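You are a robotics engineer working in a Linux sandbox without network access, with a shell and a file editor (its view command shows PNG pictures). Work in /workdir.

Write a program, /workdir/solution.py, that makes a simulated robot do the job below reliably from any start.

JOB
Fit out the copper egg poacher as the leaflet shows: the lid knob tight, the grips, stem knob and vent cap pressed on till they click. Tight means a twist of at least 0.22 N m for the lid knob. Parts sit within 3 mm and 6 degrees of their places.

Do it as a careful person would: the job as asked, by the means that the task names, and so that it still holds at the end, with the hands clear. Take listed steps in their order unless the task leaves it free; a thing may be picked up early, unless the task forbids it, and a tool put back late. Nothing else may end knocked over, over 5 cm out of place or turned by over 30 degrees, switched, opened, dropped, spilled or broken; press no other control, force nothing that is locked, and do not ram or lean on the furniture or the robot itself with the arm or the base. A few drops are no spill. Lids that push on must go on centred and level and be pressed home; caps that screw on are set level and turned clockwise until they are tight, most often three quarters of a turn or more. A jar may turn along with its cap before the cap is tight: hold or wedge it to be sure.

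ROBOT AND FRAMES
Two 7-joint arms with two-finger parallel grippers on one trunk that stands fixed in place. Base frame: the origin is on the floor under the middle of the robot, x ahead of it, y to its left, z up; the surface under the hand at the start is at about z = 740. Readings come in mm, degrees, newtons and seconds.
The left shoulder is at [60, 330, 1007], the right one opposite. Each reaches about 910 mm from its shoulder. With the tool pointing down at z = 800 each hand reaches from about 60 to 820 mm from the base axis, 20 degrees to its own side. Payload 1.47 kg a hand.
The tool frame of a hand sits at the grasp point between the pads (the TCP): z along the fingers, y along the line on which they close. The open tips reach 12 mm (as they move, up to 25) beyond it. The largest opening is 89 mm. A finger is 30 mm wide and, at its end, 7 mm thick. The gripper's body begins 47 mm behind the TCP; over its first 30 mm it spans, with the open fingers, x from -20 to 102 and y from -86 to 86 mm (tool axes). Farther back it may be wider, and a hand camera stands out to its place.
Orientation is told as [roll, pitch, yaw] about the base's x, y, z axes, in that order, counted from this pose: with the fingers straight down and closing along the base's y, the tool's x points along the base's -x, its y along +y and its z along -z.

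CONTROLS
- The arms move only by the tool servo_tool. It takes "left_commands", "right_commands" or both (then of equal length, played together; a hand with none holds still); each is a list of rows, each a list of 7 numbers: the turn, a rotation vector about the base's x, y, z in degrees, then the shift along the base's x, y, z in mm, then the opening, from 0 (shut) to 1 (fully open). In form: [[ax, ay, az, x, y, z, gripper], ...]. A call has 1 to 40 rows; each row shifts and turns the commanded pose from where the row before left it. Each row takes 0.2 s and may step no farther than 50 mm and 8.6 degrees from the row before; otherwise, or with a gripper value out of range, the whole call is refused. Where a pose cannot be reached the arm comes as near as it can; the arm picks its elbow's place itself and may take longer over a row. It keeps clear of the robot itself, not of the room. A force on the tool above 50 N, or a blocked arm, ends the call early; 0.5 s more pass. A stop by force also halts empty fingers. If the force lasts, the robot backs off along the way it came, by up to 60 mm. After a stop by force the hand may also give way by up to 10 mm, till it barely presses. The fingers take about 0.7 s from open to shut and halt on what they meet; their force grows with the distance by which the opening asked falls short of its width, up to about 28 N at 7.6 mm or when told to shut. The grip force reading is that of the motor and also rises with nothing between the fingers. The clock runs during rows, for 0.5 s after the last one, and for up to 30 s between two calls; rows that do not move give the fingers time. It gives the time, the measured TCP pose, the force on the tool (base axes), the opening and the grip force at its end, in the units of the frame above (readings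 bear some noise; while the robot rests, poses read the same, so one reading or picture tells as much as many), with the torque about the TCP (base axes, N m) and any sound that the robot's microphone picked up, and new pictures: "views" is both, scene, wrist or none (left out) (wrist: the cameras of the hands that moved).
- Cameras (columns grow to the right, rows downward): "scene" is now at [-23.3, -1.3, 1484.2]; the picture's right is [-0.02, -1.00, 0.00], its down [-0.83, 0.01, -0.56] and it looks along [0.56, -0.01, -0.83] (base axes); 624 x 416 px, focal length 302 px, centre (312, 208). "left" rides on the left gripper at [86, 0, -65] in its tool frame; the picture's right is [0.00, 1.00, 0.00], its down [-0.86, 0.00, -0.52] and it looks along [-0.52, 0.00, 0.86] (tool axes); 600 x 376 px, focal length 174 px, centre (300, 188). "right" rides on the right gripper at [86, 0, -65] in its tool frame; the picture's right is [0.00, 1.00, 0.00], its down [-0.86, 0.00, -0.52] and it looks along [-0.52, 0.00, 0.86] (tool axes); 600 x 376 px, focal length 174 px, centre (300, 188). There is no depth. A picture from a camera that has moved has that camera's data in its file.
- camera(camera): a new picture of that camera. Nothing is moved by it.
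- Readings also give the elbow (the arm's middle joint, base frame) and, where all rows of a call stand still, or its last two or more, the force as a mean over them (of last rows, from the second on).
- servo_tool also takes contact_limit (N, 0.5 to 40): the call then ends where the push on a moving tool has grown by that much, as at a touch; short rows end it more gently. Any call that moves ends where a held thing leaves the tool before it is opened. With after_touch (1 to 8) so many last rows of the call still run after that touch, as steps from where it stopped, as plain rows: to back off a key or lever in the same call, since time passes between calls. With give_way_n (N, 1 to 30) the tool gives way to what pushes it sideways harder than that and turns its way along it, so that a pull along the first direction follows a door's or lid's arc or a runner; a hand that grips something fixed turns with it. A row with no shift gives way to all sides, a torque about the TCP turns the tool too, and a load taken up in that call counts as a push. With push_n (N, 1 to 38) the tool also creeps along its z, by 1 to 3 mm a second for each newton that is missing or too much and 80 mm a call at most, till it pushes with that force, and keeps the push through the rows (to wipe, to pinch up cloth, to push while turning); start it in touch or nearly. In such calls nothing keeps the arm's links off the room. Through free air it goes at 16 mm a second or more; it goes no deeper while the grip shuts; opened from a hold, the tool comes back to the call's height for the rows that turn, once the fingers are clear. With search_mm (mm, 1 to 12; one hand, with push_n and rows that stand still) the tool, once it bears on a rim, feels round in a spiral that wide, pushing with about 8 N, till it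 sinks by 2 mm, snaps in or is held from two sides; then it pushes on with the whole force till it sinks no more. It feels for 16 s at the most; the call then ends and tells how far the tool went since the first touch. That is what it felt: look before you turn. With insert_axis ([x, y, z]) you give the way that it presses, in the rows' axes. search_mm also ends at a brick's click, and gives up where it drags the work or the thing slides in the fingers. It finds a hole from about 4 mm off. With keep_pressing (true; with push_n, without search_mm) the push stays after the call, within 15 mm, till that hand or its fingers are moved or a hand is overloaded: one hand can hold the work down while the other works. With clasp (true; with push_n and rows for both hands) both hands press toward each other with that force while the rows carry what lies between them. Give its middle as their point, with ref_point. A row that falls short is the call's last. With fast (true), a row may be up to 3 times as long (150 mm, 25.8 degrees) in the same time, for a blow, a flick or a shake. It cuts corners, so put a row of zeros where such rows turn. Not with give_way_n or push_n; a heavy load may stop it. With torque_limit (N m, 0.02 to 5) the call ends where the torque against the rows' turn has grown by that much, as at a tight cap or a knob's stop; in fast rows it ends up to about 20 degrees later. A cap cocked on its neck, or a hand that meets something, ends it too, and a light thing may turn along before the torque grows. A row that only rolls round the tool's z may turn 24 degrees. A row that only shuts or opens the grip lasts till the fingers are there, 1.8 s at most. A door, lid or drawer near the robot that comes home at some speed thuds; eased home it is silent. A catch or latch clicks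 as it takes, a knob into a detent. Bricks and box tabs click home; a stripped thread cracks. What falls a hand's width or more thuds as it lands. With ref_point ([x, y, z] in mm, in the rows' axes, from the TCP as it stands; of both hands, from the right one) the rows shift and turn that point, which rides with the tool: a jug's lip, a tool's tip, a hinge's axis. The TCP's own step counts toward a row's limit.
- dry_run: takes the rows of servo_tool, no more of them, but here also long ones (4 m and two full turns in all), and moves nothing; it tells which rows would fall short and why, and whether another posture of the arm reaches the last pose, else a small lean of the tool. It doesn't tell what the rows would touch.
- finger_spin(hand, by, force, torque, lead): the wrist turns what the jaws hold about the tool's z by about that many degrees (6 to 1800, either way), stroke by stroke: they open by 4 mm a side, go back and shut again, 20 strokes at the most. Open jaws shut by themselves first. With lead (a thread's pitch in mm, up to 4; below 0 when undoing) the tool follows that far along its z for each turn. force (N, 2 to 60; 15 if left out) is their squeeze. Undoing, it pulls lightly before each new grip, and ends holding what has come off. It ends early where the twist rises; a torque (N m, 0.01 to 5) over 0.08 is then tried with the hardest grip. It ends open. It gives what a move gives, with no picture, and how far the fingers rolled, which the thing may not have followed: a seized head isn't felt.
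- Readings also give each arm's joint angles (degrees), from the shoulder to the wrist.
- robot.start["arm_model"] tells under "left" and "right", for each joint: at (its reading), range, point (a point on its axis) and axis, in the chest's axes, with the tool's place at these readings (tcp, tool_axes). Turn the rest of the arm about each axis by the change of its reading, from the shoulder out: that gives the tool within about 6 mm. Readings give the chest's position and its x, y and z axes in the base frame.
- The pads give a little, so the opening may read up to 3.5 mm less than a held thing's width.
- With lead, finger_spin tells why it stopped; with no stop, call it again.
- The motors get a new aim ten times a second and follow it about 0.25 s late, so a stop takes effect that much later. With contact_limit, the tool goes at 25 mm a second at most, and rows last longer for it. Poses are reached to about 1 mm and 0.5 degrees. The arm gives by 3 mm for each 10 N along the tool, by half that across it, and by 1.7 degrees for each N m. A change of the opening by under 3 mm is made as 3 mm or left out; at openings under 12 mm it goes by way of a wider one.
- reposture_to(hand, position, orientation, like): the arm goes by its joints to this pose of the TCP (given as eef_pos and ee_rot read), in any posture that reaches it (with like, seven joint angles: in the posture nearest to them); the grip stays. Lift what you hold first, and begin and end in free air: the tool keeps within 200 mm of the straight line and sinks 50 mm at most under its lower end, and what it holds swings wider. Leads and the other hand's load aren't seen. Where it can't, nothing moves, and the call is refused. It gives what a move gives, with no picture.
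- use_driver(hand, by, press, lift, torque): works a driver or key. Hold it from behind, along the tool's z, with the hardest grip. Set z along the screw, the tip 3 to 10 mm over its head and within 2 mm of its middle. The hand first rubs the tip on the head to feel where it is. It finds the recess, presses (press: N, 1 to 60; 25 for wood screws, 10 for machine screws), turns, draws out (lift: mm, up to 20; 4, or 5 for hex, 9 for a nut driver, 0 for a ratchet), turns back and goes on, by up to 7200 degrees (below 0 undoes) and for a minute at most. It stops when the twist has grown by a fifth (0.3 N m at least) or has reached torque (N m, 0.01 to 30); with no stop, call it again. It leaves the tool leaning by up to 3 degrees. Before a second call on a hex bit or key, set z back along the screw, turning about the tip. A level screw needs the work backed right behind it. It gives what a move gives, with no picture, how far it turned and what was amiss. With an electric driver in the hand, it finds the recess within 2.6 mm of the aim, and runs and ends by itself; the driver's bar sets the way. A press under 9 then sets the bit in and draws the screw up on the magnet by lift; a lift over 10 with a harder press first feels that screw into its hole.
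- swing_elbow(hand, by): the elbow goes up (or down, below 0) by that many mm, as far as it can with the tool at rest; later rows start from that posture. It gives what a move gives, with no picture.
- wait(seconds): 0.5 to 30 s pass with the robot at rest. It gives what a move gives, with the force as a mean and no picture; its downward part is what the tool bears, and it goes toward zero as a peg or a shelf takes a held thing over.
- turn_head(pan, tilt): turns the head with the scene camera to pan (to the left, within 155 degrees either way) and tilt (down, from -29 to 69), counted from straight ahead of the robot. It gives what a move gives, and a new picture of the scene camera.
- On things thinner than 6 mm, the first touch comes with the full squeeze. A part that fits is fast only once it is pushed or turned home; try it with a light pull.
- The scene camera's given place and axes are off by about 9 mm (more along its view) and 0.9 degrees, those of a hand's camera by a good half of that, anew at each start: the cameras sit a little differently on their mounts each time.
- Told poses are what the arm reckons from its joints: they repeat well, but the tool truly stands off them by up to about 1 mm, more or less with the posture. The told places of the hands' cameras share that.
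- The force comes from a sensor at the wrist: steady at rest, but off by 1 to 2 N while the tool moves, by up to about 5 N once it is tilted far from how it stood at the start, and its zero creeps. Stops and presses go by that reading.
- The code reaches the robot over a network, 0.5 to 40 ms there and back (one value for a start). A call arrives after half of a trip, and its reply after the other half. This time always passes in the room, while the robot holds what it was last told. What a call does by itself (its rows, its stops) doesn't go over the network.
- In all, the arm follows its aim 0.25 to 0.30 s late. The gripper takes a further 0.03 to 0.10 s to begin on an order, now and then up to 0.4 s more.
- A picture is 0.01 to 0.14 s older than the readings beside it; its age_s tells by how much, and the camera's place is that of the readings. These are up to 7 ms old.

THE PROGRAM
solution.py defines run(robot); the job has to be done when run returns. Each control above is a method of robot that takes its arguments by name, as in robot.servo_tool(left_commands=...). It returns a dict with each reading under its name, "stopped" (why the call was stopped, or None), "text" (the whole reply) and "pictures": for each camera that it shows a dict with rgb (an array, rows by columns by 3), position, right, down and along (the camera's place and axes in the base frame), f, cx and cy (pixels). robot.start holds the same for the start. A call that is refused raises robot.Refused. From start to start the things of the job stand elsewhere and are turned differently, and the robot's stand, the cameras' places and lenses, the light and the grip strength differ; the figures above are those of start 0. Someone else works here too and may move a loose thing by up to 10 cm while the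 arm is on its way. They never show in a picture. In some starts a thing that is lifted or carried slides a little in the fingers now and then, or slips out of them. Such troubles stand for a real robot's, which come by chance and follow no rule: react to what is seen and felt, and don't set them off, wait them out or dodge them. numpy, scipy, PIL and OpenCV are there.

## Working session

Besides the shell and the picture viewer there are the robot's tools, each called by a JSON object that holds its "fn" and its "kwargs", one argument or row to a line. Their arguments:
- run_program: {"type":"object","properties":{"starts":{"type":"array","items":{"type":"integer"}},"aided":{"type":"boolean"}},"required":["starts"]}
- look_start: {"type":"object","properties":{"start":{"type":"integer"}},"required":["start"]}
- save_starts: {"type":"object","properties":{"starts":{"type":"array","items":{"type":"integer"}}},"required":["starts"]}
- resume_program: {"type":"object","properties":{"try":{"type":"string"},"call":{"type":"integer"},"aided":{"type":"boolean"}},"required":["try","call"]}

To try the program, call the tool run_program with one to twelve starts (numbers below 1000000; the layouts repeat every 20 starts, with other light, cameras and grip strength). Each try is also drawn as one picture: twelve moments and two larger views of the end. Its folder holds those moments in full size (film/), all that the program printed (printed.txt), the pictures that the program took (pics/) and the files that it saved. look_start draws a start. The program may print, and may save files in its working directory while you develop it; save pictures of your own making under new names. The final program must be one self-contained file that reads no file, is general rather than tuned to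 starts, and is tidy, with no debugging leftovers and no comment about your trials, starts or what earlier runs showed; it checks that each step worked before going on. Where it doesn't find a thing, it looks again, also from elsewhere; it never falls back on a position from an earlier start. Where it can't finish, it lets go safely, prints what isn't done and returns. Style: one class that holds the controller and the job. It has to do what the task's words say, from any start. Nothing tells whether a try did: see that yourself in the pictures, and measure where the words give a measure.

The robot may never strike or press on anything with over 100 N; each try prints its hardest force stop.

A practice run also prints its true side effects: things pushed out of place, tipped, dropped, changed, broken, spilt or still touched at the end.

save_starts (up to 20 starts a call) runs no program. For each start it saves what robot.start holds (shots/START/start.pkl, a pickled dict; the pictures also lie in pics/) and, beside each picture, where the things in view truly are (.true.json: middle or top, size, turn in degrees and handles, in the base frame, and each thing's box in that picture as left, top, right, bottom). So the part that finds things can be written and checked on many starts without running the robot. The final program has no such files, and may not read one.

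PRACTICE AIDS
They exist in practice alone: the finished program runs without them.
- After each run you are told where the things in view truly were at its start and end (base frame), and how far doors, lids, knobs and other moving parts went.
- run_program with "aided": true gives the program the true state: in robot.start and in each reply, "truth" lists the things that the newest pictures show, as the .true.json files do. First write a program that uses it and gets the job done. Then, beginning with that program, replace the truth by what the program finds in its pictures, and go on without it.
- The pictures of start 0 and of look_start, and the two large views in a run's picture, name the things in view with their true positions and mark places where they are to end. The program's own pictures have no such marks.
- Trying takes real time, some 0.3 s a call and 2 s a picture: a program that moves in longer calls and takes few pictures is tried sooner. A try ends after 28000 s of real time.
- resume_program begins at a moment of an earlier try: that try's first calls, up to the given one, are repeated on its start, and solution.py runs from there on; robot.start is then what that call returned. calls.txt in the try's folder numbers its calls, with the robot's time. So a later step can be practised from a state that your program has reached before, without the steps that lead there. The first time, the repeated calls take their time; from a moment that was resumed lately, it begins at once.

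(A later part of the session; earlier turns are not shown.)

```bash
cd /workdir; cat src/10_motion.py
```

```text
class PoacherJob:
    """The controller of the robot and the job."""

    def __init__(self, robot):
        self.robot = robot
        self.now = robot.start
        self.arms = {hand: self.read_arm(hand) for hand in SIDES}
        self.aim = {hand: self.tcp(hand) for hand in SIDES}
        self.opening = {hand: FULL_OPEN for hand in SIDES}
        self.parking = {hand: self.posture(hand, self.arms[hand].point[0] + [240, 70 * side, 70], 120 * side)
                        for hand, side in SIDES.items()}
        self.mounts = {camera: np.zeros(6) for camera in ("scene", *SIDES)}
        self.things, self.lost, self.suspects = [], [], []
        self.table = self.leaflet = None
        self.chance, self.setbacks, self.refits, self.shaken = np.random.default_rng(0), 0, 0, False
        self.table_colour = {}
        self.held = {hand: None for hand in SIDES}

    # ------------------------------------------------------------------ readings

    def tcp(self, hand):
        return np.array(self.now[hand + "_eef_pos"], float)

    def yaw(self, hand):
        return self.now[hand + "_ee_rot"][2]

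    def axes(self, hand):
        return Rotation.from_euler("xyz", self.now[hand + "_ee_rot"], degrees=True).as_matrix() @ FINGERS_DOWN

    def stance(self, hand):
        """The place that a hand is told to be at, its yaw and its lean."""
        pitch, slope, yaw = Rotation.from_matrix(self.axes(hand) @ FINGERS_DOWN).as_euler("yxz", degrees=True)
        return np.r_[self.aim[hand], yaw, round(pitch), round(slope)]

    def width(self, hand):
        return self.now[hand + "_grip_width"]

    def push(self, hand):
        return self.now[hand + "_wrist_force"][2]

    def twist(self, hand):
        return self.now[hand + "_torque"][2]

    def joints(self, hand):
        return np.array(self.now[hand + "_joint angles"], float)

    # ---------------------------------------------------------------- kinematics

    def read_arm(self, hand):
        model = self.robot.start["arm_model"][hand]
        chest = np.array(self.robot.start["chest position"])
        axis = np.array(model["axis"])
        axis /= np.linalg.norm(axis, axis=1)[:, None]
        return Record(at=np.array(model["at"]), axis=axis, point=np.array(model["point"]) + chest,
                      cross=np.array([np.cross(np.eye(3), a) for a in axis]), range=np.array(model["range"]),
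                      tcp=np.array(model["tcp"]) + chest, tool=np.array(model["tool_axes"]).T)

    def reach(self, hand, place):
        """How far out from its shoulder a place is for an arm."""
        return apart(place, self.arms[hand].point[0])

    def forward(self, hand, joints):
        """The TCP, the tool's axes, and a point and the axis of each joint."""
        arm = self.arms[hand]
        turn, shift, points, axes = np.eye(3), np.zeros(3), [], []
        for axis, point, cross, angle in zip(arm.axis, arm.point, arm.cross, np.radians(joints - arm.at)):
            points.append(turn @ point + shift)
            axes.append(turn @ axis)
            bend = np.eye(3) + math.sin(angle) * cross + (1 - math.cos(angle)) * cross @ cross
            shift = shift + turn @ (point - bend @ point)
            turn = turn @ bend
        return turn @ arm.tcp + shift, turn @ arm.tool, np.array(points), np.array(axes)

    def posture(self, hand, place, yaw, lean=PLUMB, roll_limit=162.0):
        """Joint angles for a pose with the elbow straight up, or None if it isn't well within reach."""
        arm, side, goal = self.arms[hand], SIDES[hand], tool_axes(yaw, lean)
        azimuth = bearing(place - arm.point[0])
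        joints = np.array([-side * azimuth, 0, 0, 130, 0, 45, wrap(side * (yaw - azimuth) - 180)])
        moving = [0, 1, 3, 4, 5, 6]
        for _ in range(25):
            tcp, tool, points, axes = self.forward(hand, joints)
            error = np.r_[place - tcp, 150 * np.cross(tool.T, goal.T).sum(0)]
            if np.abs(error).max() < 0.03:
                joints[6] = wrap(joints[6])
                allowed = np.all((joints >= arm.range[:, 0]) & (joints <= arm.range[:, 1]))
                easy = 38 <= joints[3] <= 177 and joints[5] > 12 and abs(joints[6]) <= roll_limit
                return joints if allowed and easy else None
            jacobian = np.radians(np.vstack([np.cross(axes, tcp - points).T, 300 * axes.T]))[:, moving]
            change = np.linalg.solve(jacobian.T @ jacobian + 1e-3 * np.eye(6), jacobian.T @ error)
            joints[moving] += change * min(1.0, 25 / np.abs(change).max())
        return None

    # ----------------------------------------------------------------- clearance

    def links(self, hand, joints):
        """Spheres (x, y, z, radius) that cover an arm from its foot to its hand."""
        tcp, tool, points, _ = self.forward(hand, joints)
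        foot = np.r_[points[0][:2], TABLE]
        chain = [(foot, points[0], 70), (points[0], points[3], 75), (points[3], points[5], 60),
                 (points[6], tcp + tool @ [25, 0, -50], 90)]
        return np.array([np.r_[a + share * (b - a), radius]
                         for a, b, radius in chain for share in np.linspace(0, 1, 6)])

    def posts(self, skip=()):
        """Upright cylinders (x, y, top, radius) that cover the things on the table, and what may be one."""
        return np.vstack([[0, 0, 0, 0], *map(posts_of, without(self.things, *skip)), *self.suspects])

    def room(self, points, skip=()):
        """How far each point is from the leaflet and from the things on the table."""
        pans = without(self.fitted(PAN), *skip)
        gaps = gaps_to(self.posts([*skip, *pans]), points).min(-1)
        for pan in pans:
            outside, inward = gaps_to(posts_of(pan), points), points - pan.pose[:3]
            hollow = np.minimum(PAN_BORE - np.hypot(inward[..., 0], inward[..., 1]), inward[..., 2] - PAN_FLOOR)
            gaps = np.minimum(gaps, np.minimum(np.maximum(outside[..., 0], hollow), outside[..., 1:].min(-1)))
        if self.leaflet is not None:
            offset = points - self.leaflet[:3]
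            behind, across = offset @ heading(self.leaflet[3]), offset @ heading(self.leaflet[3] + 90)
            before = offset[..., 2] * math.sin(LEAFLET.lean) - behind * math.cos(LEAFLET.lean)
            outside = [np.abs(across) - LEAFLET.width / 2, offset[..., 2] - LEAFLET.top, before, behind - LEAFLET.depth]
            gaps = np.minimum(gaps, np.max(outside, 0) - LEAFLET.margin)
        return gaps

    def clearance(self, hand, joints, opening=None, skip=(), load=None):
        """The least gap between an arm, with what it holds or is to hold, and everything else.

        With an opening it tells of a planned pose, for which the other arm will be parked.
        """
        tcp, tool, _, _ = self.forward(hand, joints)
        points = hand_outline(self.width(hand) if opening is None else opening)
        load = load or self.held[hand]
        if load is not None:
            points, skip = np.vstack([points, load.outline]), (*skip, load.thing)
        points = tcp + points @ tool.T
        own = self.links(hand, joints)
        other = next(self.links(name, self.joints(name) if opening is None else self.parking[name])
                     for name in SIDES if name != hand)
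        spheres = np.vstack([own[:6], other])
        to_arms = np.linalg.norm(points[:, None] - spheres[:, :3], axis=2) - spheres[:, 3]
        between = np.linalg.norm(own[6:18, None, :3] - other[:, :3], axis=2) - own[6:18, 3:] - other[:, 3]
        forearm = self.room(own[12:18, :3], skip) - own[12:18, 3]
        return min(self.room(points, skip).min(), to_arms.min(), between.min(), forearm.min())

    # -------------------------------------------------------------------- motion

    def note(self, hand, reply, aim=None):
        """Takes in the reply to a move, and whether the hand still has what it held."""
        self.now = reply
        self.aim[hand] = self.tcp(hand) if aim is None or reply["stopped"] else aim
        load = self.held[hand]
        if load is not None:
            load.clicked |= any(line.startswith("heard") and ("snap" in line or "click" in line)
                                for line in reply["text"].splitlines())
            if not load.clicked and (self.width(hand) < 3 or "left the tool" in (reply["stopped"] or "")):
                self.lose(hand)
            if not load.clicked and self.width(hand) < load.width - 4:
                load.width = self.width(hand)
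                raise RuntimeError(f"the {load.thing.kind.name} slid in the {hand} hand")
        return reply["stopped"]

    def lose(self, hand):
        load, self.held[hand] = self.held[hand], None
        if not load.engaged:
            self.forget(load.thing, self.tcp(hand))
        self.set_opening(hand, load.grasp.width + 12)
        self.servo(hand, 40 * UP)
        raise RuntimeError(f"the {load.thing.kind.name} slipped out of the {hand} hand")

    def play(self, hand, moves, **options):
        """Plays rows of a turn and a shift; tells why the hand stopped, if it did."""
        grip = min(1.0, self.opening[hand] / FULL_OPEN)
        reply = self.robot.servo_tool(**{hand + "_commands": [move + [grip] for move in moves.tolist()]}, **options)
        return self.note(hand, reply, None if "push_n" in options else self.aim[hand] + moves[:, 3:].sum(0))

    def servo(self, hand, shift=(0, 0, 0), turn=0.0, stride=15.0, pace=8.0, rest=0, **options):
        """Shifts a hand and turns it about the vertical in even rows, which some rows at rest may follow."""
        count = min(40 - rest, max(1, math.ceil(np.linalg.norm(shift) / stride), math.ceil(abs(turn) / pace)))
        return self.play(hand, np.array([np.r_[0, 0, turn, shift] / count] * count + [np.zeros(6)] * rest), **options)

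    def feel_to(self, hand, place):
        """Goes slowly to a place, and stops at the first light touch."""
        shift = place - self.aim[hand]
        return self.servo(hand, shift, stride=max(1.0, np.linalg.norm(shift) / 24), contact_limit=3.5)

    def set_opening(self, hand, opening):
        if opening != self.opening[hand]:
            self.opening[hand] = opening
            self.servo(hand)

    def swing(self, hand, joints):
        """Goes to a posture by the joints."""
        tcp, tool, _, _ = self.forward(hand, joints)
        orientation = Rotation.from_matrix(tool @ FINGERS_DOWN).as_euler("xyz", degrees=True)
        reply = self.robot.reposture_to(hand=hand, position=tcp.tolist(), orientation=orientation.tolist(),
                                        like=joints.tolist())
        if self.note(hand, reply, tcp):
            raise RuntimeError(f"the {hand} arm was stopped: {reply['stopped']}")

    def way_is_clear(self, hand, stations):
        """Whether the arm keeps its distance all along a chain of postures."""
        first, last = (self.clearance(hand, stations[i]) for i in (0, -1))
        start, goal = (self.forward(hand, stations[i])[0] for i in (0, -1))
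        floor = np.clip(TABLE + 200, *(min(start[2], goal[2]) - sag for sag in (35, 10)))
        for a, b in zip(stations, stations[1:]):
            length = np.linalg.norm(self.forward(hand, a)[0] - self.forward(hand, b)[0])
            for share in np.linspace(0, 1, 3 + int(length / 25 + abs(a[6] - b[6]) / 15))[1:]:
                joints = a + share * (b - a)
                tcp = self.forward(hand, joints)[0]
                needed = min(18.0, first - 2 + apart(tcp, start) / 4, last - 2 + apart(tcp, goal) / 4)
                if self.clearance(hand, joints) < needed or tcp[2] < floor:
                    return False
        return True

    def travel(self, hand, place, yaw, lean=PLUMB):
        """Goes through free air to a pose, by the lowest way that is clear."""
        goal = self.posture(hand, place, yaw, lean, roll_limit=172)
        if goal is None:
            raise RuntimeError(f"the {hand} hand can't reach {np.round(place)}")
        here, start, shoulder = self.tcp(hand), self.joints(hand), self.arms[hand].point[0]

        def station(over, height, like, reach):
            """The posture at a height over a point, drawn within the arm's reach."""
            azimuth = bearing(over - shoulder)
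            spot = shoulder + np.clip(apart(over, shoulder), 230, reach) * heading(azimuth)
            joints = self.posture(hand, np.r_[spot[:2], height], azimuth + 180)
            return None if joints is None else np.r_[joints[:6], like[6]]

        def routes():
            yield []
            for height in (820, 850, 880, 910, 940, 980, 1080, 1160):
                for reach in (720, 660, 560, 430):
                    rise = station(here, max(height, here[2]), start, reach)
                    fall = station(place, max(height, place[2]), goal, reach)
                    yield from ([rise], [fall], [rise, fall])

        for route in routes():
            if all(joints is not None for joints in route) and self.way_is_clear(hand, [start, *route, goal]):
                for joints in route:
                    if np.abs(joints - self.joints(hand)).max() > 1 and np.abs(joints - goal).max() > 1:
                        self.swing(hand, joints)
                self.swing(hand, goal)
                return
        raise RuntimeError(f"there is no clear way for the {hand} hand")

    def skim(self, load, path):
        """The lowest heights at which a hand and its load pass safely over everything along a path of stances."""
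        shape = np.vstack([np.pad(np.vstack([hand_outline(load.width), load.outline]), ((0, 0), (0, 1))), load.discs])
        posts, heights = self.posts([load.thing]), []
        for stance in path:
            points = shape[:, :3] @ tool_axes(stance[3], stance[4:]).T
            gaps = np.linalg.norm(points[:, None, :2] + stance[:2] - posts[:, :2], axis=2) - shape[:, 3:] - posts[:, 3]
            tops = np.where(gaps < 20, posts[:, 2], TABLE).max(1)
            heights.append((tops - points[:, 2]).max() + load.leeway + 5)
        heights[-1] = max(heights[-1], path[-1, 2])
        along = np.r_[0, np.cumsum(np.linalg.norm(np.diff(path, axis=0) * [1, 1, 0, 1, 1, 1], axis=1))]
        return (np.array(heights) - np.maximum(np.abs(along - along[:, None]) - 15, 0)).max(1)

    def can_follow(self, hand, load, path):
        """Whether an arm can take a load along a path of stances, without a leap of its joints or a touch."""
        before = None
        for stance in path:
            joints = self.posture(hand, stance[:3], stance[3], stance[4:], roll_limit=173)
            if (joints is None or before is not None and np.abs(joints - before).max() > 25
                    or self.clearance(hand, joints, load.width, load=load) <= 6):
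                return False
            before = joints
        return True

    def sweep(self, hand, load, start, end):
        """Rows that take a load from one stance to over another and keep it low, or None if no such way is clear."""
        first, last = (self.posture(hand, each[:3], each[3], each[4:], roll_limit=173) for each in (start, end))
        if first is None or last is None:
            return None
        shoulder, shares = self.arms[hand].point[0], np.linspace(0, 1, 31)
        azimuth = bearing(start[:3] - shoulder)
        arc = wrap(bearing(end[:3] - shoulder) - azimuth)
        yaw = start[3] + arc + SIDES[hand] * (last[6] - first[6])
        end = np.r_[end[:3], yaw + wrap(end[3] - yaw), end[4:]]
        radii, ways = np.linspace(apart(start, shoulder), apart(end, shoulder), len(shares)), []
        for bend in (0, 50, -50, 100, 170):
            path = np.linspace(start, end, len(shares))
            bent = np.clip(radii - bend * np.sin(math.pi * shares), min(NEAREST, *radii), max(FARTHEST, *radii))
            path[:, :2] = shoulder[:2] + bent[:, None] * [heading(azimuth + share * arc)[:2] for share in shares]
            path[:, 2] = self.skim(load, path)
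            steps = np.diff(path, axis=0)
            rows = np.maximum(np.linalg.norm(steps[:, :3], axis=1) / 40, np.abs(steps[:, 3:]).sum(1) / 8)
            ways.append((rows @ (path[1:, 2] - start[2] + 20), path, np.r_[0, np.cumsum(rows + 1e-6)]))
        for _, path, clock in sorted(ways, key=lambda way: way[0]):
            if self.can_follow(hand, load, path[1:-1]):
                ticks = np.linspace(0, clock[-1], math.ceil(clock[-1]) + 1)
                rise = np.linspace(start, path[0], math.ceil(abs(start[2] - path[0, 2]) / 40) + 1)
                stances = np.vstack([rise, np.transpose([np.interp(ticks, clock, part) for part in path.T])])
                turns = Rotation.from_euler("yxz", stances[:, [4, 5, 3]], degrees=True)
                return np.c_[(turns[1:] * turns[:-1].inv()).as_rotvec(degrees=True), np.diff(stances[:, :3], axis=0)]
        return None

    def carry(self, hand, place, yaw, lean=PLUMB):
        """Takes a part to a pose in one low sweep; failing that, it lifts it clear and goes by the joints.

        A load that runs into something is carried higher from then on.
        """
        load, start = self.held[hand], self.stance(hand)
        moves = self.sweep(hand, load, start, np.r_[place, yaw, lean])
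        if moves is None:
            self.servo(hand, (self.skim(load, start[None])[0] + 15 - start[2]) * UP, stride=8)
            self.travel(hand, place, yaw, lean)
            return
        for first in range(0, len(moves), 40):
            if self.play(hand, moves[first:first + 40]):
                load.leeway += 40
                raise RuntimeError(f"the {hand} arm was stopped: {self.now['stopped']}")
        self.servo(hand, place - self.aim[hand], stride=4, contact_limit=4)

    def park(self, hand):
        """Takes an arm out of the way of the other one and of the head camera."""
        place = self.forward(hand, self.parking[hand])[0]
        if np.linalg.norm(self.tcp(hand) - place) > 20:
            self.travel(hand, place, 120 * SIDES[hand])

    def make_way_for(self, hand):
        self.park("left" if hand == "right" else "right")
```

```bash
cd /workdir; cat src/50_work.py
```

```text
    # ---------------------------------------------------------- taking and leaving

    def examine(self, grasp):
        """Measures a part from close by, just before it is taken; tells whether it is where it was."""
        hand, thing = grasp.hand, grasp.thing
        self.make_way_for(hand)
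        if not standing(thing) or raised(thing.pose):
            return True
        self.set_opening(hand, grasp.opening)
        with shunning(grasp):
            views = self.look(hand, top_of(thing), grasp.yaw)
        before = thing.pose
        pose, score = self.locate(views, thing.kind, before, align=True)
        if score > 0.5:
            thing.pose = pose
        self.review(views)
        if score > 0.5:
            thing.pose = pose
        elif apart(thing.pose, before) < 12:
            self.forget(thing, before)
        return score > 0.5 and apart(pose, before) < 12

    def close_on(self, grasp):
        """Lowers the open fingers round something and shuts them; tells whether they have it."""
        hand = grasp.hand
        self.set_opening(hand, grasp.opening)
        self.travel(hand, grasp.over, grasp.yaw, grasp.lean)
        if not self.feel_to(hand, grasp.place) or np.linalg.norm(self.tcp(hand) - grasp.place) < 2.5:
            self.set_opening(hand, 0.0)
            if abs(self.width(hand) - grasp.width) < grasp.slack:
                return True
            self.set_opening(hand, grasp.opening)
        self.servo(hand, grasp.over - self.tcp(hand))
        return False

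    def take(self, grasp):
        """Grips a part, and notes how it sits in the fingers."""
        hand, thing = grasp.hand, grasp.thing
        with shunning(grasp):
            taken = self.close_on(grasp)
        if not taken:
            self.forget(thing, thing.pose)
            raise RuntimeError(f"the {hand} hand missed the {thing.kind.name}")
        load = self.held[hand] = held_as(grasp, self.tcp(hand))
        load.width, load.turn = self.width(hand), thing.pose[3] - self.yaw(hand)
        if thing.kind is GRIP:
            load.turn -= wrap(load.turn, 90)

    def let_go(self, hand, pose, spread):
        """Takes the push off a part, opens the fingers and draws them clear of it."""
        load, self.held[hand] = self.held[hand], None
        load.thing.pose = pose
        self.opening[hand] = max(load.width, load.grasp.width) + spread
        self.servo(hand, 0.25 * self.push(hand) * (self.push(hand) > 5) * UP, rest=3)
        tops = [top_of(thing)[2] for thing in self.things if apart(thing.pose, pose) < 100]
        self.servo(hand, (max(tops) + 40 - self.tcp(hand)[2]) * UP)

    def set_down(self, landing, trusted=True):
        """Puts a part on the table; unless it is sure to stand there, it is then to be looked for."""
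        hand, load = landing.hand, self.held[landing.hand]
        level = standing(load.thing)
        self.carry(hand, landing.place + 15 * UP, landing.yaw, landing.lean)
        self.feel_to(hand, landing.place - (2 if level else 6) * UP)
        self.let_go(hand, landing.pose, 14)
        if not (level and trusted):
            self.forget(load.thing, landing.pose)

    def release(self, hand):
        """Lets go of what a hand holds: on its thread, or else lowered onto whatever is under it."""
        load = self.held[hand]
        if load is not None and load.engaged:
            self.let_go(hand, load.thing.pose, 10)
        elif load is not None:
            self.feel_to(hand, np.r_[self.aim[hand][:2], TABLE])
            self.let_go(hand, np.r_[self.tcp(hand) + self.axes(hand) @ load.offset, 0], 10)
            self.forget(load.thing, load.thing.pose)

    def put_away(self, hand):
        """Gets rid of a part that a hand still holds after a setback."""
        load = self.held[hand]
        if load is not None and not load.engaged:
            landing = self.landing(hand, load, self.stance(hand))
            if landing is not None:
                self.set_down(landing, trusted=False)
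        self.release(hand)

    def shift(self, things, keep_out=None):
        """Stands one of these parts where it is easier to take, or out of the way; tells whether there is a way."""
        onward = keep_out is None and standing(things[0])
        plan = self.plan_shift(things, SIDES, keep_out, onward)
        if plan is None:
            return False
        grasp = plan[0]
        if self.examine(grasp):
            if standing(grasp.thing):
                plan = self.plan_shift([grasp.thing], [grasp.hand], keep_out, onward)
            if plan is not None:
                self.take(plan[0])
                self.set_down(plan[1])
        return True

    def drag(self, thing, goal):
        """Drags a part toward a place under shut fingertips; tells whether there is a way."""
        touch = self.plan_drag(thing, goal)
        if touch is not None:
            hand = touch.hand
            self.make_way_for(hand)
            self.set_opening(hand, 0.0)
            self.travel(hand, touch.over, touch.yaw)
            if self.feel_to(hand, touch.place - 6 * UP):
                self.servo(hand, (goal - middle_of(thing)) * [1, 1, 0], stride=3, push_n=3)
            self.servo(hand, (touch.over - self.tcp(hand)) * UP)
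            self.forget(thing, goal)
        return touch is not None

    def make_room(self, thing):
        """Moves away what keeps the fingers from a part."""
        middle, pan = middle_of(thing), self.fitted(PAN)[0]

        def gap(other):
            return gaps_to(posts_of(other), middle * [1, 1, 0]).min()

        if apart(middle, pan.pose) < PAN_BORE:
            removable = self.fitted(CUP) or ([] if self.fitted(STEM_KNOB) else self.fitted(RACK))
            if removable and not self.fitted(LID):
                self.unfit(min(removable, key=gap))
                return
            if apart(middle, pan.pose) > 12 and self.drag(thing, pan.pose[:3]):
                return
        else:
            for other in sorted([pan, *without(self.loose(), thing)], key=gap):
                if gap(other) < thing.kind.spot[3] + 60 and (
                        self.slide_pan(thing) if other is pan else self.shift([other], np.array([[*middle, 110]]))):
                    return
        self.forget(thing, middle)
        raise RuntimeError(f"no hand can get hold of the {thing.kind.name}")

    # --------------------------------------------------------------- the poacher

    def sight_poacher(self, views):
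        """Measures where the poacher stands; tells whether it is about where it was."""
        anchor = self.anchor()
        pose, score = self.fit(views, self.outlines(anchor), anchor.pose, (7, 3, 1.5, 1.5), align=True)
        if score > 0.4:
            self.relocate_poacher(pose)
        return score > 0.4

    def find_poacher(self, hand, yaw=None, at=None):
        """Looks at the poacher with an empty hand, and for it if it has moved; gives the pictures."""
        for wider in (False, False, True, False):
            self.make_way_for(hand)
            top = top_of(self.anchor())
            views = self.look(hand, top if at is None else np.r_[at[:2], top[2]],
                              self.fitted(PAN)[0].pose[3] + 90 if yaw is None else yaw)
            found = self.sight_poacher(views)
            self.review(views)
            if found:
                return views
            yaw = at = None
            if wider:
                self.survey()
        raise RuntimeError("the poacher isn't where it was")

    def slide_pan(self, away_from=None):
        """Slides the pan by a lug to a handy place, or first clears its way; tells whether there is a way."""
        plan = self.plan_slide(away_from)
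        if plan is None or plan.in_way:
            return plan is not None and self.shift(plan.in_way, keep_out=plan.swept)
        hand, pan = plan.hand, self.fitted(PAN)[0]
        self.set_opening(hand, plan.width + 14)
        self.find_poacher(hand)
        if apart(pan.pose, plan.poses[0]) > 6:
            return True
        start = within(pan.pose, plan.local)
        if not self.close_on(Record(hand=hand, width=plan.width, slack=3, opening=plan.width + 14, place=start[:3],
                                    over=start[:3] + 40 * UP, yaw=start[3], lean=PLUMB)):
            raise RuntimeError(f"the {hand} hand missed the pan's lug")
        path = [within(pose + pan.pose - plan.poses[0], plan.local) for pose in plan.poses]
        for move in np.diff(path, axis=0):
            if self.servo(hand, move[:3], move[3], stride=5, contact_limit=20):
                break
        end = np.r_[self.tcp(hand)[:2], start[2], self.yaw(hand)]
        self.relocate(pan, within(end, relative(plan.local, np.zeros(4))))
        self.set_opening(hand, plan.width + 14)
        self.servo(hand, 45 * UP)
        self.find_poacher(hand)
        if away_from is not None:
            self.forget(away_from, away_from.pose)
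        return True

    # ------------------------------------------------------------------- fitting

    def lower_in(self, hand, task, plan):
        """Brings a part over its place, sees that the poacher is still there, and lowers the part in."""
        load, anchor = self.held[hand], self.anchor()
        goal = within(self.fitted(task.base)[0].pose, plan.place)
        if task.fixing and raised(load.thing.pose):
            return self.tcp(hand) + (goal[2] - load.thing.pose[2]) * UP
        yaw = plan.yaw + (wrap(goal[3] - load.turn - plan.yaw, task.kind.period) if task.kind.period else 0)
        seat = goal[:3] - tool_axes(yaw) @ load.offset
        self.carry(hand, seat + (task.entry + 10) * UP, yaw)
        pose, score = self.fit([self.snap(hand)], self.outlines(anchor), anchor.pose, (5, 2, 1.5))
        if score < 0.2 or apart(within(pose, relative(anchor.pose, goal)), goal) > 4:
            raise RuntimeError("the poacher isn't where it was")
        self.slip_in(hand, seat + task.rest * UP)
        return seat

    def slip_in(self, hand, home):
        """Lowers a part until it rests; where it lands on an edge, it tries close by, and then feels round."""
        def is_in():
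            return self.tcp(hand)[2] < home[2] + 3.5

        for offset in np.vstack([np.zeros(3), rings((1.1, 0), count=6), rings((2.1, 0), count=12), np.zeros(3)]):
            if self.now["stopped"]:
                self.servo(hand, (home + offset - self.aim[hand]) * [1, 1, 0] + 4 * UP)
            self.feel_to(hand, home + offset - 2.5 * UP)
            if is_in():
                return
        self.servo(hand, rest=2, push_n=8, search_mm=4)
        if not is_in():
            self.feel_to(hand, np.r_[self.aim[hand][:2], home[2] - 2.5])
        if not is_in():
            raise RuntimeError(f"the {self.held[hand].thing.kind.name} doesn't go in")

    def press_home(self, hand):
        """Pushes harder and harder until a click is heard; without one, a light pull tells whether it holds.

        The lugs stand out beyond the pan's foot: a push on them leans inward, so that the pan doesn't tip.
        """
        load, start = self.held[hand], self.tcp(hand)
        inward = heading(bearing(self.anchor().pose[:3] - start)) * (load.thing.kind is GRIP)
        for force in range(11, 30, 3):
            if not load.clicked and self.tcp(hand)[2] > start[2] - 9:
                self.servo(hand, 0.1 * force * inward, rest=3, push_n=force)
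        if not load.clicked:
            self.servo(hand, 0.3 * self.push(hand) * UP, rest=2)
            if not self.feel_to(hand, self.tcp(hand) + 8 * UP):
                raise RuntimeError(f"the {load.thing.kind.name} doesn't click")
            self.servo(hand, rest=3, push_n=4)

    def grip_anew(self, hand, place):
        """Opens the fingers on the knob, turns the hand back and shuts them; gives the twist read while open."""
        load, self.held[hand] = self.held[hand], None
        try:
            self.opening[hand] = FULL_OPEN
            self.servo(hand, 0.3 * max(self.push(hand), 0) * UP, rest=2)
            self.swing(hand, self.posture(hand, place, bearing(place - self.arms[hand].point[0]) - 25))
            idle = self.twist(hand)
            self.set_opening(hand, 0.0)
            return idle
        finally:
            self.held[hand] = load

    def tighten(self, hand, idle, push):
        """Turns the knob on in small steps while a push holds the lid still; tells whether it got tight."""
        self.servo(hand, rest=3, push_n=push, keep_pressing=True)
        turned = 0.0
        while self.twist(hand) - idle < TIGHT and turned < 32:
            turn = np.clip(45 * (TIGHT + idle - self.twist(hand)), 1.5, 6)
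            self.servo(hand, turn=-turn, rest=1, push_n=push, keep_pressing=True)
            turned += turn
        return self.twist(hand) - idle >= TIGHT

    def screw_home(self, hand, seat):
        """Turns the knob down its thread stroke by stroke, until it is tight."""
        load, place, push = self.held[hand], self.tcp(hand), 15
        load.engaged, load.thing.pose = True, np.r_[place + self.axes(hand) @ load.offset, 0]
        for _ in range(12):
            roll = self.joints(hand)[6]
            stopped = self.servo(hand, turn=-min(310, 160 + SIDES[hand] * roll), push_n=6, torque_limit=0.12)
            place[2] = max(seat[2], place[2] - PITCH * abs(self.joints(hand)[6] - roll) / 360)
            idle = self.grip_anew(hand, place)
            if stopped:
                if self.tighten(hand, idle, push):
                    return
                push = min(push + 3, 24)
                self.grip_anew(hand, place)
        raise RuntimeError("the lid knob doesn't get tight")

    def judge(self, views, part):
        """The pose of a part that merely rests in its place, and what is wrong with it, if anything."""
        base, what, pose = part.base, part.kind, part.pose
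        if what is LID:
            found, score = self.fit(views, self.outlines(base)[1:], self.find_turn(views, PAN, base.pose), (6, 3, 2))
            if score > 0.4:
                base.pose = np.r_[found[:3], base.pose[3] + wrap(found[3] - base.pose[3], 180)]
            pose = pose if self.fitted(VENT_CAP) else self.find_turn(views, what, pose)
        carrier, turns = what in (RACK, LID), range(-42, 43, 6) if what is RACK else [0]
        pose, score = max((self.fit(views, self.outlines(part), pose + [0, 0, 0, turn], (3, 2, 1.5), (1, 1, 0, carrier))
                           for turn in turns), key=lambda fit: fit[1])
        if what is CUP:
            pose = self.find_tab(views, pose)
        error = relative(within(base.pose, part.place), pose)
        shift, turn = math.hypot(*error[:2]), abs(wrap(error[3], what.period)) if what.period else 0
        if score > 0.36 and carrier:
            part.local = relative(base.pose, pose)
            self.relocate(part, pose)
        if score <= 0.36 or shift > 3.5:
            return pose, "astray"
        if carrier:
            return pose, "out of true" if shift > 1.5 or turn > 2.5 else None
        return pose, "turned" if turn > 3.6 else None

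    def true_up(self, hand, part, handle):
        """Eases the rack or the lid by its handle back to the middle of its play, and into line."""
        goal = within(part.base.pose, part.place)
        grasp = min(self.grasps(hand, handle, handle.pose), key=lambda grasp: grasp.cost, default=None)
        if grasp is not None and self.close_on(grasp):
            shift, turn = (goal - part.pose)[:3] * [1, 1, 0], wrap(goal[3] - part.pose[3], part.kind.period)
            self.servo(hand, shift + 1.5 * UP, turn, pace=2, rest=1)
            self.servo(hand, -1.5 * UP)
            self.set_opening(hand, grasp.opening)
            self.servo(hand, 45 * UP)
            self.relocate(part, goal)

    def inspect(self, hand, views, part):
        """Tells whether a part sits well; one that a second look faults too is trued up, or counts as loose."""
        pose, fault = self.judge(views, part)
        borne = self.borne_by(part)
        handles = [other for other in borne if other.kind in (STEM_KNOB, LID_KNOB)] if borne else [part]
        for tries_left in (2, 1, 0):
            if not (fault and handles):
                break
            pose, fault = self.judge(self.look(hand, top_of(handles[0]), self.yaw(hand) + 45, 4), part)
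            if fault == "out of true" and tries_left:
                self.true_up(hand, part, handles[0])
            elif fault in ("astray", "turned") and not borne and self.refits < 10:
                print(f"the {part.kind.name} is {fault}")
                part.base, part.pose, self.refits = None, pose, self.refits + 1
                if fault == "astray":
                    self.forget(part, pose)
                return False
        return True

    def fit_part(self, task, plan):
        """Takes one part of a step to its place, fixes it there and checks it."""
        hand, part, base = plan.grasp.hand, plan.grasp.thing, self.fitted(task.base)[0]
        views = self.find_poacher(hand, plan.yaw, within(base.pose, plan.place))
        beneath = self.fitted(RACK) + self.fitted(CUP) if task.kind is LID else [base] * (base.kind is not PAN)
        if not all(self.inspect(hand, views, each) for each in beneath) or not self.examine(plan.grasp):
            return
        plan = self.plan(task, [part], [hand])
        if plan is None:
            return
        self.take(plan.grasp)
        seat = self.lower_in(hand, task, plan)
        if task.fixing == "press":
            self.press_home(hand)
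        elif task.fixing == "screw":
            self.screw_home(hand, seat)
        part.base, part.place, part.local, part.shapes = base, plan.place, plan.place, task.seated
        self.let_go(hand, within(base.pose, plan.place), 10)
        views = self.find_poacher(hand, plan.yaw, part.pose)
        if task.kind is not GRIP:
            self.inspect(hand, views, base if task.fixing else part)

    # ------------------------------------------------------------------- the job

    def undone(self):
        return [task for task in STEPS if len(self.fitted(task.kind)) < task.kind.count]

    def advance(self):
        """Does the next thing that needs doing."""
        task = self.undone()[0]
        holding = [hand for hand in SIDES if self.held[hand] is not None]
        astray = without(self.loose(), *filter(standing, self.loose()))
        parts = [part for part in self.loose(task.kind) if raised(part.pose)] or self.loose(task.kind)
        if holding:
            self.put_away(holding[0])
        elif self.shaken and not any(each.kind in (LID, RACK) for each in astray + self.lost):
            self.shaken, hand = False, self.nearest_hand(self.anchor().pose)
            self.set_opening(hand, FULL_OPEN)
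            self.find_poacher(hand)
        elif astray:
            self.shift(astray) or self.make_room(astray[0])
        elif self.lost:
            self.seek(self.lost.pop())
        elif not (parts and self.fitted(PAN)):
            self.survey()
            if self.fitted(PAN):
                self.lost.append(loss_of(task.kind))
        elif self.handy(self.fitted(PAN)[0].pose) or not self.slide_pan():
            plan = self.plan(task, parts)
            if plan is not None:
                self.fit_part(task, plan)
            elif raised(parts[0].pose):
                self.unfit(parts[0])
            else:
                self.shift(parts) or self.make_room(parts[0])

    def finish(self):
        """Empties the hands, takes them away, and tells what isn't done."""
        for hand, action in itertools.product(SIDES, (self.put_away, self.release, self.park)):
            try:
                action(hand)
            except Exception as trouble:
                print(f"while clearing the hands: {trouble}")
        missing = [f"{task.kind.count - len(self.fitted(task.kind))} x {task.kind.name}" for task in self.undone()]
        print("not fitted: " + ", ".join(missing) if missing else "the poacher is fitted out")

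    def work(self):
        """Goes on until all is fitted, or until many tries in a row have brought no part further."""
        most, tries = 0, 0
        while self.undone() and tries < 60 and self.setbacks < 12:
            try:
                self.advance()
            except Exception as trouble:
                print(f"setback: {trouble}")
                self.setbacks, self.shaken = self.setbacks + 1, self.anchor() is not None
            tries += 1
            if len(self.assembly()) > most:
                most, tries, self.setbacks = len(self.assembly()), 0, 0
        self.finish()


def run(robot):
    PoacherJob(robot).work()
```

```bash
cd /workdir; cat src/35_hunt.py
```

```text
    # -------------------------------------------------------------- fallen parts

    def unexplained(self, view, colour):
        """How much of a colour each pixel shows that neither the leaflet nor a known thing accounts for."""
        pixels = np.moveaxis(np.indices(view.open.shape)[::-1], 0, -1)
        mask = view.open * self.on_table(self.under(view, pixels), 6)
        pieces = [placed(shape.points, thing.pose) for thing in self.things for shape in thing.kind.solid
                  if colour in (shape.colour, thing.kind.colour)]
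        if self.leaflet is not None:
            pieces.append(placed(SHEET, self.leaflet))
        origin, axes = self.lens(view)
        for piece in pieces:
            if ((piece - origin) @ axes[2]).max() > 20:
                hull = cv2.convexHull(np.clip(self.project(view, piece), -9999, 9999).astype(np.int32))
                cv2.fillConvexPoly(mask, hull, 0)
                cv2.polylines(mask, [hull], True, 0, 3)
        return view.colours[colour] * mask

    def leads(self, views, what):
        """Places on the table or on the poacher where pictures agree on a stray patch of a part's colour."""
        size, colour = what.spot[2], what.solid[what is LID].colour
        cell = np.clip(size / 2, 4, 12)
        points = box(np.arange(100, 1000, cell), np.arange(-750, 750, cell), TABLE + np.arange(6, size + 14, cell))
        for pan in self.fitted(PAN):
            around = np.arange(-140, 140, cell)
            points = np.vstack([points, pan.pose[:3] + box(around, around, np.arange(6, 110, cell))])
        points = points[self.on_table(points)]
        votes, voters = np.zeros(len(points)), np.full(len(points), 1.5)
        for view in views:
            pixels, seen = self.pixels(view, points)
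            blur = 0.45 * size * view.f / (view.origin[2] - TABLE + 20)
            stray = self.unexplained(view, colour)
            patch = (cv2.GaussianBlur(stray - 0.3 * view.colours["table"], (0, 0), blur)
                     - 0.7 * cv2.GaussianBlur(stray, (0, 0), 3 * blur))
            votes[seen] += self.sample(patch, pixels[seen])
            voters += seen
        votes, found = votes / voters - (points[:, 2] - TABLE) / 5000, []
        while len(found) < 4 and votes.max() > 0.01:
            found.append(np.r_[points[votes.argmax()], votes.max()])
            votes[np.linalg.norm(points - found[-1][:3], axis=1) < size + 16] = 0
        return found

    def edge_evidence(self, view, shapes, centres, turns, blur):
        """How well a picture's edges bear out each of many guesses of a part's middle and axes."""
        origin, axes = self.lens(view)
        blur = max(0.8, blur * view.f / np.linalg.norm(centres[0] - origin))
        middles, turned = ((centres - origin) @ axes.T).astype(np.float32), (axes @ turns).astype(np.float32)
        ways = rings((1, 0), count=16)[:, :2].astype(np.float32)
        slopes, total, length = {}, 0.0, 0.0
        for colour in {"light", *(shape.colour for shape in shapes if shape.colour)}:
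            down, right = np.gradient(cv2.GaussianBlur(view.colours[colour].astype(np.float32), (0, 0), blur))
            slopes[colour] = (right + 1j * down) * np.float32(2.5 * blur) * view.open
        steps = slopes["light"] ** 2 / (np.abs(slopes["light"]) ** 2 + 0.08 ** 2)
        for shape in shapes:
            points = shape.points[::3 if len(shape.points) > 24 else 1].astype(np.float32)
            local = turned @ points.T + middles[..., None]
            corners = view.f * local[:, :2] / np.maximum(local[:, 2:], 1)
            corners = np.take_along_axis(corners[:, 0] + 1j * corners[:, 1], (ways @ corners).argmax(2), 1)
            sides = np.roll(corners, -1, 1) - corners
            lengths = np.abs(sides) + 1e-6
            against = 1j * sides.conj() / lengths
            for share in (0.2, 0.8):
                pixels = corners + share * sides
                at = tuple(np.clip(part + centre + 0.5, 0, size - 1).astype(int) for part, centre, size
                           in zip((pixels.imag, pixels.real), view.centre[::-1], view.open.shape))
                edge = 0.35 * (steps[at] * against ** 2).real
                if shape.colour:
                    edge += np.clip((slopes[shape.colour][at] * against).real * (1 if shape.hole else -1), -0.2, 0.7)
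                total, length = total + (edge * lengths).sum(1), length + lengths.sum(1)
        return total / length

    def guesses(self, views, what, lead):
        """Breeds guesses of how a part lies near a place; gives the best unlike ones, with each view's evidence."""
        chance, pivot, size = np.random.default_rng(0), what.spot[0] * UP, what.spot[2]
        shapes = [outline(shape.colour, shape.points - pivot, shape.hole) for shape in what.solid]
        extremes, flat = np.vstack([shape.points[::3] for shape in shapes]), what in (RACK, LID)
        others = np.array([UP] + [placed(pivot, thing.pose) for thing in self.things if thing.kind is what])

        def jolts(count, angle):
            return Rotation.from_rotvec(chance.normal(0, math.radians(angle), (count, 3))).as_matrix()

        def twists(count):
            return Rotation.from_rotvec(chance.uniform(0, 2 * math.pi, (count, 1)) * UP).as_matrix()

        count = 16000 if size > 20 else 4000
        centres = lead + chance.normal(0, min(0.35 * size, 16), (count, 3))
        turns = jolts(count, 18 if flat else 120) @ twists(count)
        for quota, spread in zip(np.geomspace(5, 25, 11), np.geomspace(min(0.12 * size, 6), 0.03 * min(size, 25), 11)):
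            evidence = np.array([self.edge_evidence(view, shapes, centres, turns, spread) for view in views])
            sunk = TABLE - 1.5 - centres[:, 2] - (turns[:, 2] @ extremes.T).min(1)
            taken = np.linalg.norm(centres[:, None] - others, axis=2).min(1) < 0.8 * size
            order = np.argsort(np.maximum(sunk, 0) / 50 + taken - evidence.mean(0))[:1500]
            ways = (turns[order, :, 2] * (8 if flat else 1.8)).round() @ [1, 50, 2500]
            ranks = np.tril(ways[:, None] == ways).sum(1)
            found = [(tilted_pose(centres[k] - turns[k] @ pivot, turns[k]), evidence[:, k])
                     for k in order[ranks == 1][:6]]
            best = order[ranks <= quota][:200]
            parents = np.r_[best, np.repeat(best, 8)]
            centres, turns, children = centres[parents], turns[parents], len(parents) - len(best)
            centres[-children:] += chance.normal(0, 0.9 * spread, (children, 3))
            turns[-children:] = jolts(children, 60 * spread / size) @ turns[-children:]
            turns[-children::4] = turns[-children::4] @ twists(children // 4)
        return found

    def settle(self, views, what, pose):
        """Fits a part's model, turned freely, to its edges."""
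        axes, pivot = attitude(pose), what.spot[0] * UP
        shapes = [outline(None if what.colour == "grey" else shape.colour, (shape.points - pivot) @ axes.T, shape.hole)
                  for shape in what.solid]
        found, score = self.fit(views, shapes, np.r_[placed(pivot, pose), 0, 0, 0], (2.5, 2, 1.5, 1.5), [1] * 6)
        axes = attitude(found) @ axes
        pose = tilted_pose(found[:3] - axes @ pivot, axes)
        if what is CUP:
            pose = self.find_tab(views, pose)
        elif what is LID:
            pose[3] = self.find_turn(views, what, pose)[3]
        return pose, score

    def bore_evidence(self, views, what, pose):
        """Above zero where pictures show dark holes in what would be a part's underside, below where they don't."""
        total = 0.0
        for view, bore in itertools.product(views, what.bores):
            ray = view.origin - pose[:3]
            facing = -attitude(pose)[:, 2] @ ray / np.linalg.norm(ray)
            hole, face = (self.project(view, placed(rings((size, 0), at=bore, count=12), pose)) for size in (1, 5.5))
            if facing > 0.3 and self.shown(view.open, face).all():
                light = view.colours["light"]
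                contrast = np.median(self.sample(light, face)) - self.sample(light, hole).mean()
                total += facing * (min(contrast, 0.5) - 0.15)
        return total

    def identify(self, views, what, lead, expected=UP):
        """The pose of a part that lies any way near a place, and the share of its outline that bears it out.

        Where a part on its side looks alike from both ends, it is taken to point the way that was expected.
        """
        found, pivot = [], what.spot[0] * UP
        for pose, evidence in self.guesses(views, what, lead):
            showing = [view for view, share in zip(views, evidence) if share >= 0.4 * evidence.max()] or views
            found.append((*self.settle(showing, what, pose), evidence.mean(), showing))
        pose, score, evidence, showing = max(found, key=lambda each: each[1] + 2 * each[2])
        goals = [goal for goal in self.goals(STEP_OF[what.name]) if apart(goal, lead) < what.spot[4]]
        for guess in [np.r_[placed(pivot, pose) - pivot, 0], *goals]:
            level = self.settle(showing, what, np.pad(self.locate(showing, what, guess, lift=True)[0], (0, 2)))
            if level[1] > score + 0.1:
                pose, score = level
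        axis = attitude(pose)[:, 2]
        flipped = tilted_pose(placed(what.solid[0].points[:, 2].max() * UP, pose), attitude(pose) * [-1, 1, -1])
        if what.bores and abs(axis[2]) < 0.5 and abs(axis @ expected) > 0.7:
            reverse = axis @ expected < 0
        elif what.bores:
            reverse = self.bore_evidence(showing, what, flipped) > self.bore_evidence(showing, what, pose)
        else:
            reverse = what is COLLAR and axis[2] < 0
        return self.settle(showing, what, flipped)[0] if reverse else pose, score

    def nearest_hand(self, place):
        """The hand that has a place most nearly in the middle of its reach; too near is less bad than too far."""
        beyond = {hand: self.reach(hand, place) - (NEAREST + FARTHEST) / 2 for hand in SIDES}
        return min(SIDES, key=lambda hand: max(beyond[hand], -0.6 * beyond[hand]))

    def look_about(self, target, count):
        hand = self.nearest_hand(target)
        self.make_way_for(hand)
        self.set_opening(hand, FULL_OPEN)
        return self.look(hand, target, 50.0 * self.setbacks, count)

    def found_at(self, what, pose):
        """A part that was found; it stands if it is level on the table, or in a place that awaits it."""
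        task = STEP_OF[what.name]
        if tilt_of(pose) < 7 and abs(pose[2] - TABLE) < 3.5:
            return loose_thing(what, np.r_[pose[:2], TABLE, pose[3]])
        if tilt_of(pose) < 7 and task is self.undone()[0]:
            for goal in self.goals(task):
                height = np.clip(pose[2], goal[2], goal[2] + task.rest)
                if apart(pose, goal) < 3 and abs(pose[2] - height) < 3.5:
                    return loose_thing(what, np.r_[pose[:2], height, pose[3]])
        return loose_thing(what, pose)

    def follow_up(self, loss, views):
        """Looks closely wherever some pictures suggest that a lost part lies; tells whether it was found."""
        what, size = loss.kind, loss.kind.spot[2]
        leads, found = self.leads(views, what), []
        if what is RACK:
            leads.insert(sum(lead[3] > 0.08 for lead in leads), self.fitted(PAN)[0].pose[:3] + 55 * UP)
        self.suspects = [np.r_[lead[:2], lead[2] + 0.7 * size, size + 10] for lead in leads]
        for lead in leads:
            try:
                close_views = self.look_about(lead[:3] + 0.7 * size * UP, 6)
            except (RuntimeError, self.robot.Refused) as trouble:
                print(f"while looking for the {what.name}: {trouble}")
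                continue
            pose, score = self.identify(close_views, what, lead[:3], loss.axis)
            part = self.found_at(what, pose)
            found.append((part, score + 0.1 * (standing(part) and raised(part.pose))))
            if found[-1][1] > 0.62:
                break
        self.suspects = []
        part, score = max(found, key=lambda each: each[1], default=(None, 0))
        if score > 0.52:
            self.things.append(part)
        return score > 0.52

    def seek(self, loss):
        """Looks for a part that may lie any way up: round a place, all over the table, and under the rack."""
        what, pan = loss.kind, self.fitted(PAN)[0]
        if sum(thing.kind is what for thing in self.things) == what.count:
            return
        if loss.near is not None and self.follow_up(loss, self.look_about(np.r_[loss.near[:2], TABLE + 90], 4)):
            return
        near = pan.pose if loss.near is None else loss.near
        for hand in sorted(SIDES, key=lambda hand: self.reach(hand, near)):
            self.make_way_for(hand)
            self.set_opening(hand, FULL_OPEN)
            if self.follow_up(loss, self.tour(hand, pan.pose[:2])):
                return
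        if what is not STEM_KNOB or not self.fitted(RACK):
            raise RuntimeError(f"the {what.name} is nowhere to be seen")
        self.unfit(self.fitted(RACK)[0])
        self.lost.append(loss_of(what, pan.pose))
```

```bash
cd /workdir; cat src/[0-9]*.py > solution.py; python3 -m py_compile solution.py && echo ok; awk 'length>120' solution.py | wc -l; grep -nE "open\(|pickle|np\.load|imread|imwrite|truth|TODO|start ?[0-9]" solution.py; python3 -m pyflakes solution.py 2>&1 | head; cp solution.py final_073.py; rm -rf src_bak_073; cp -r src src_bak_073
```

```text
ok
0
python3.13: No module named pyflakes
```

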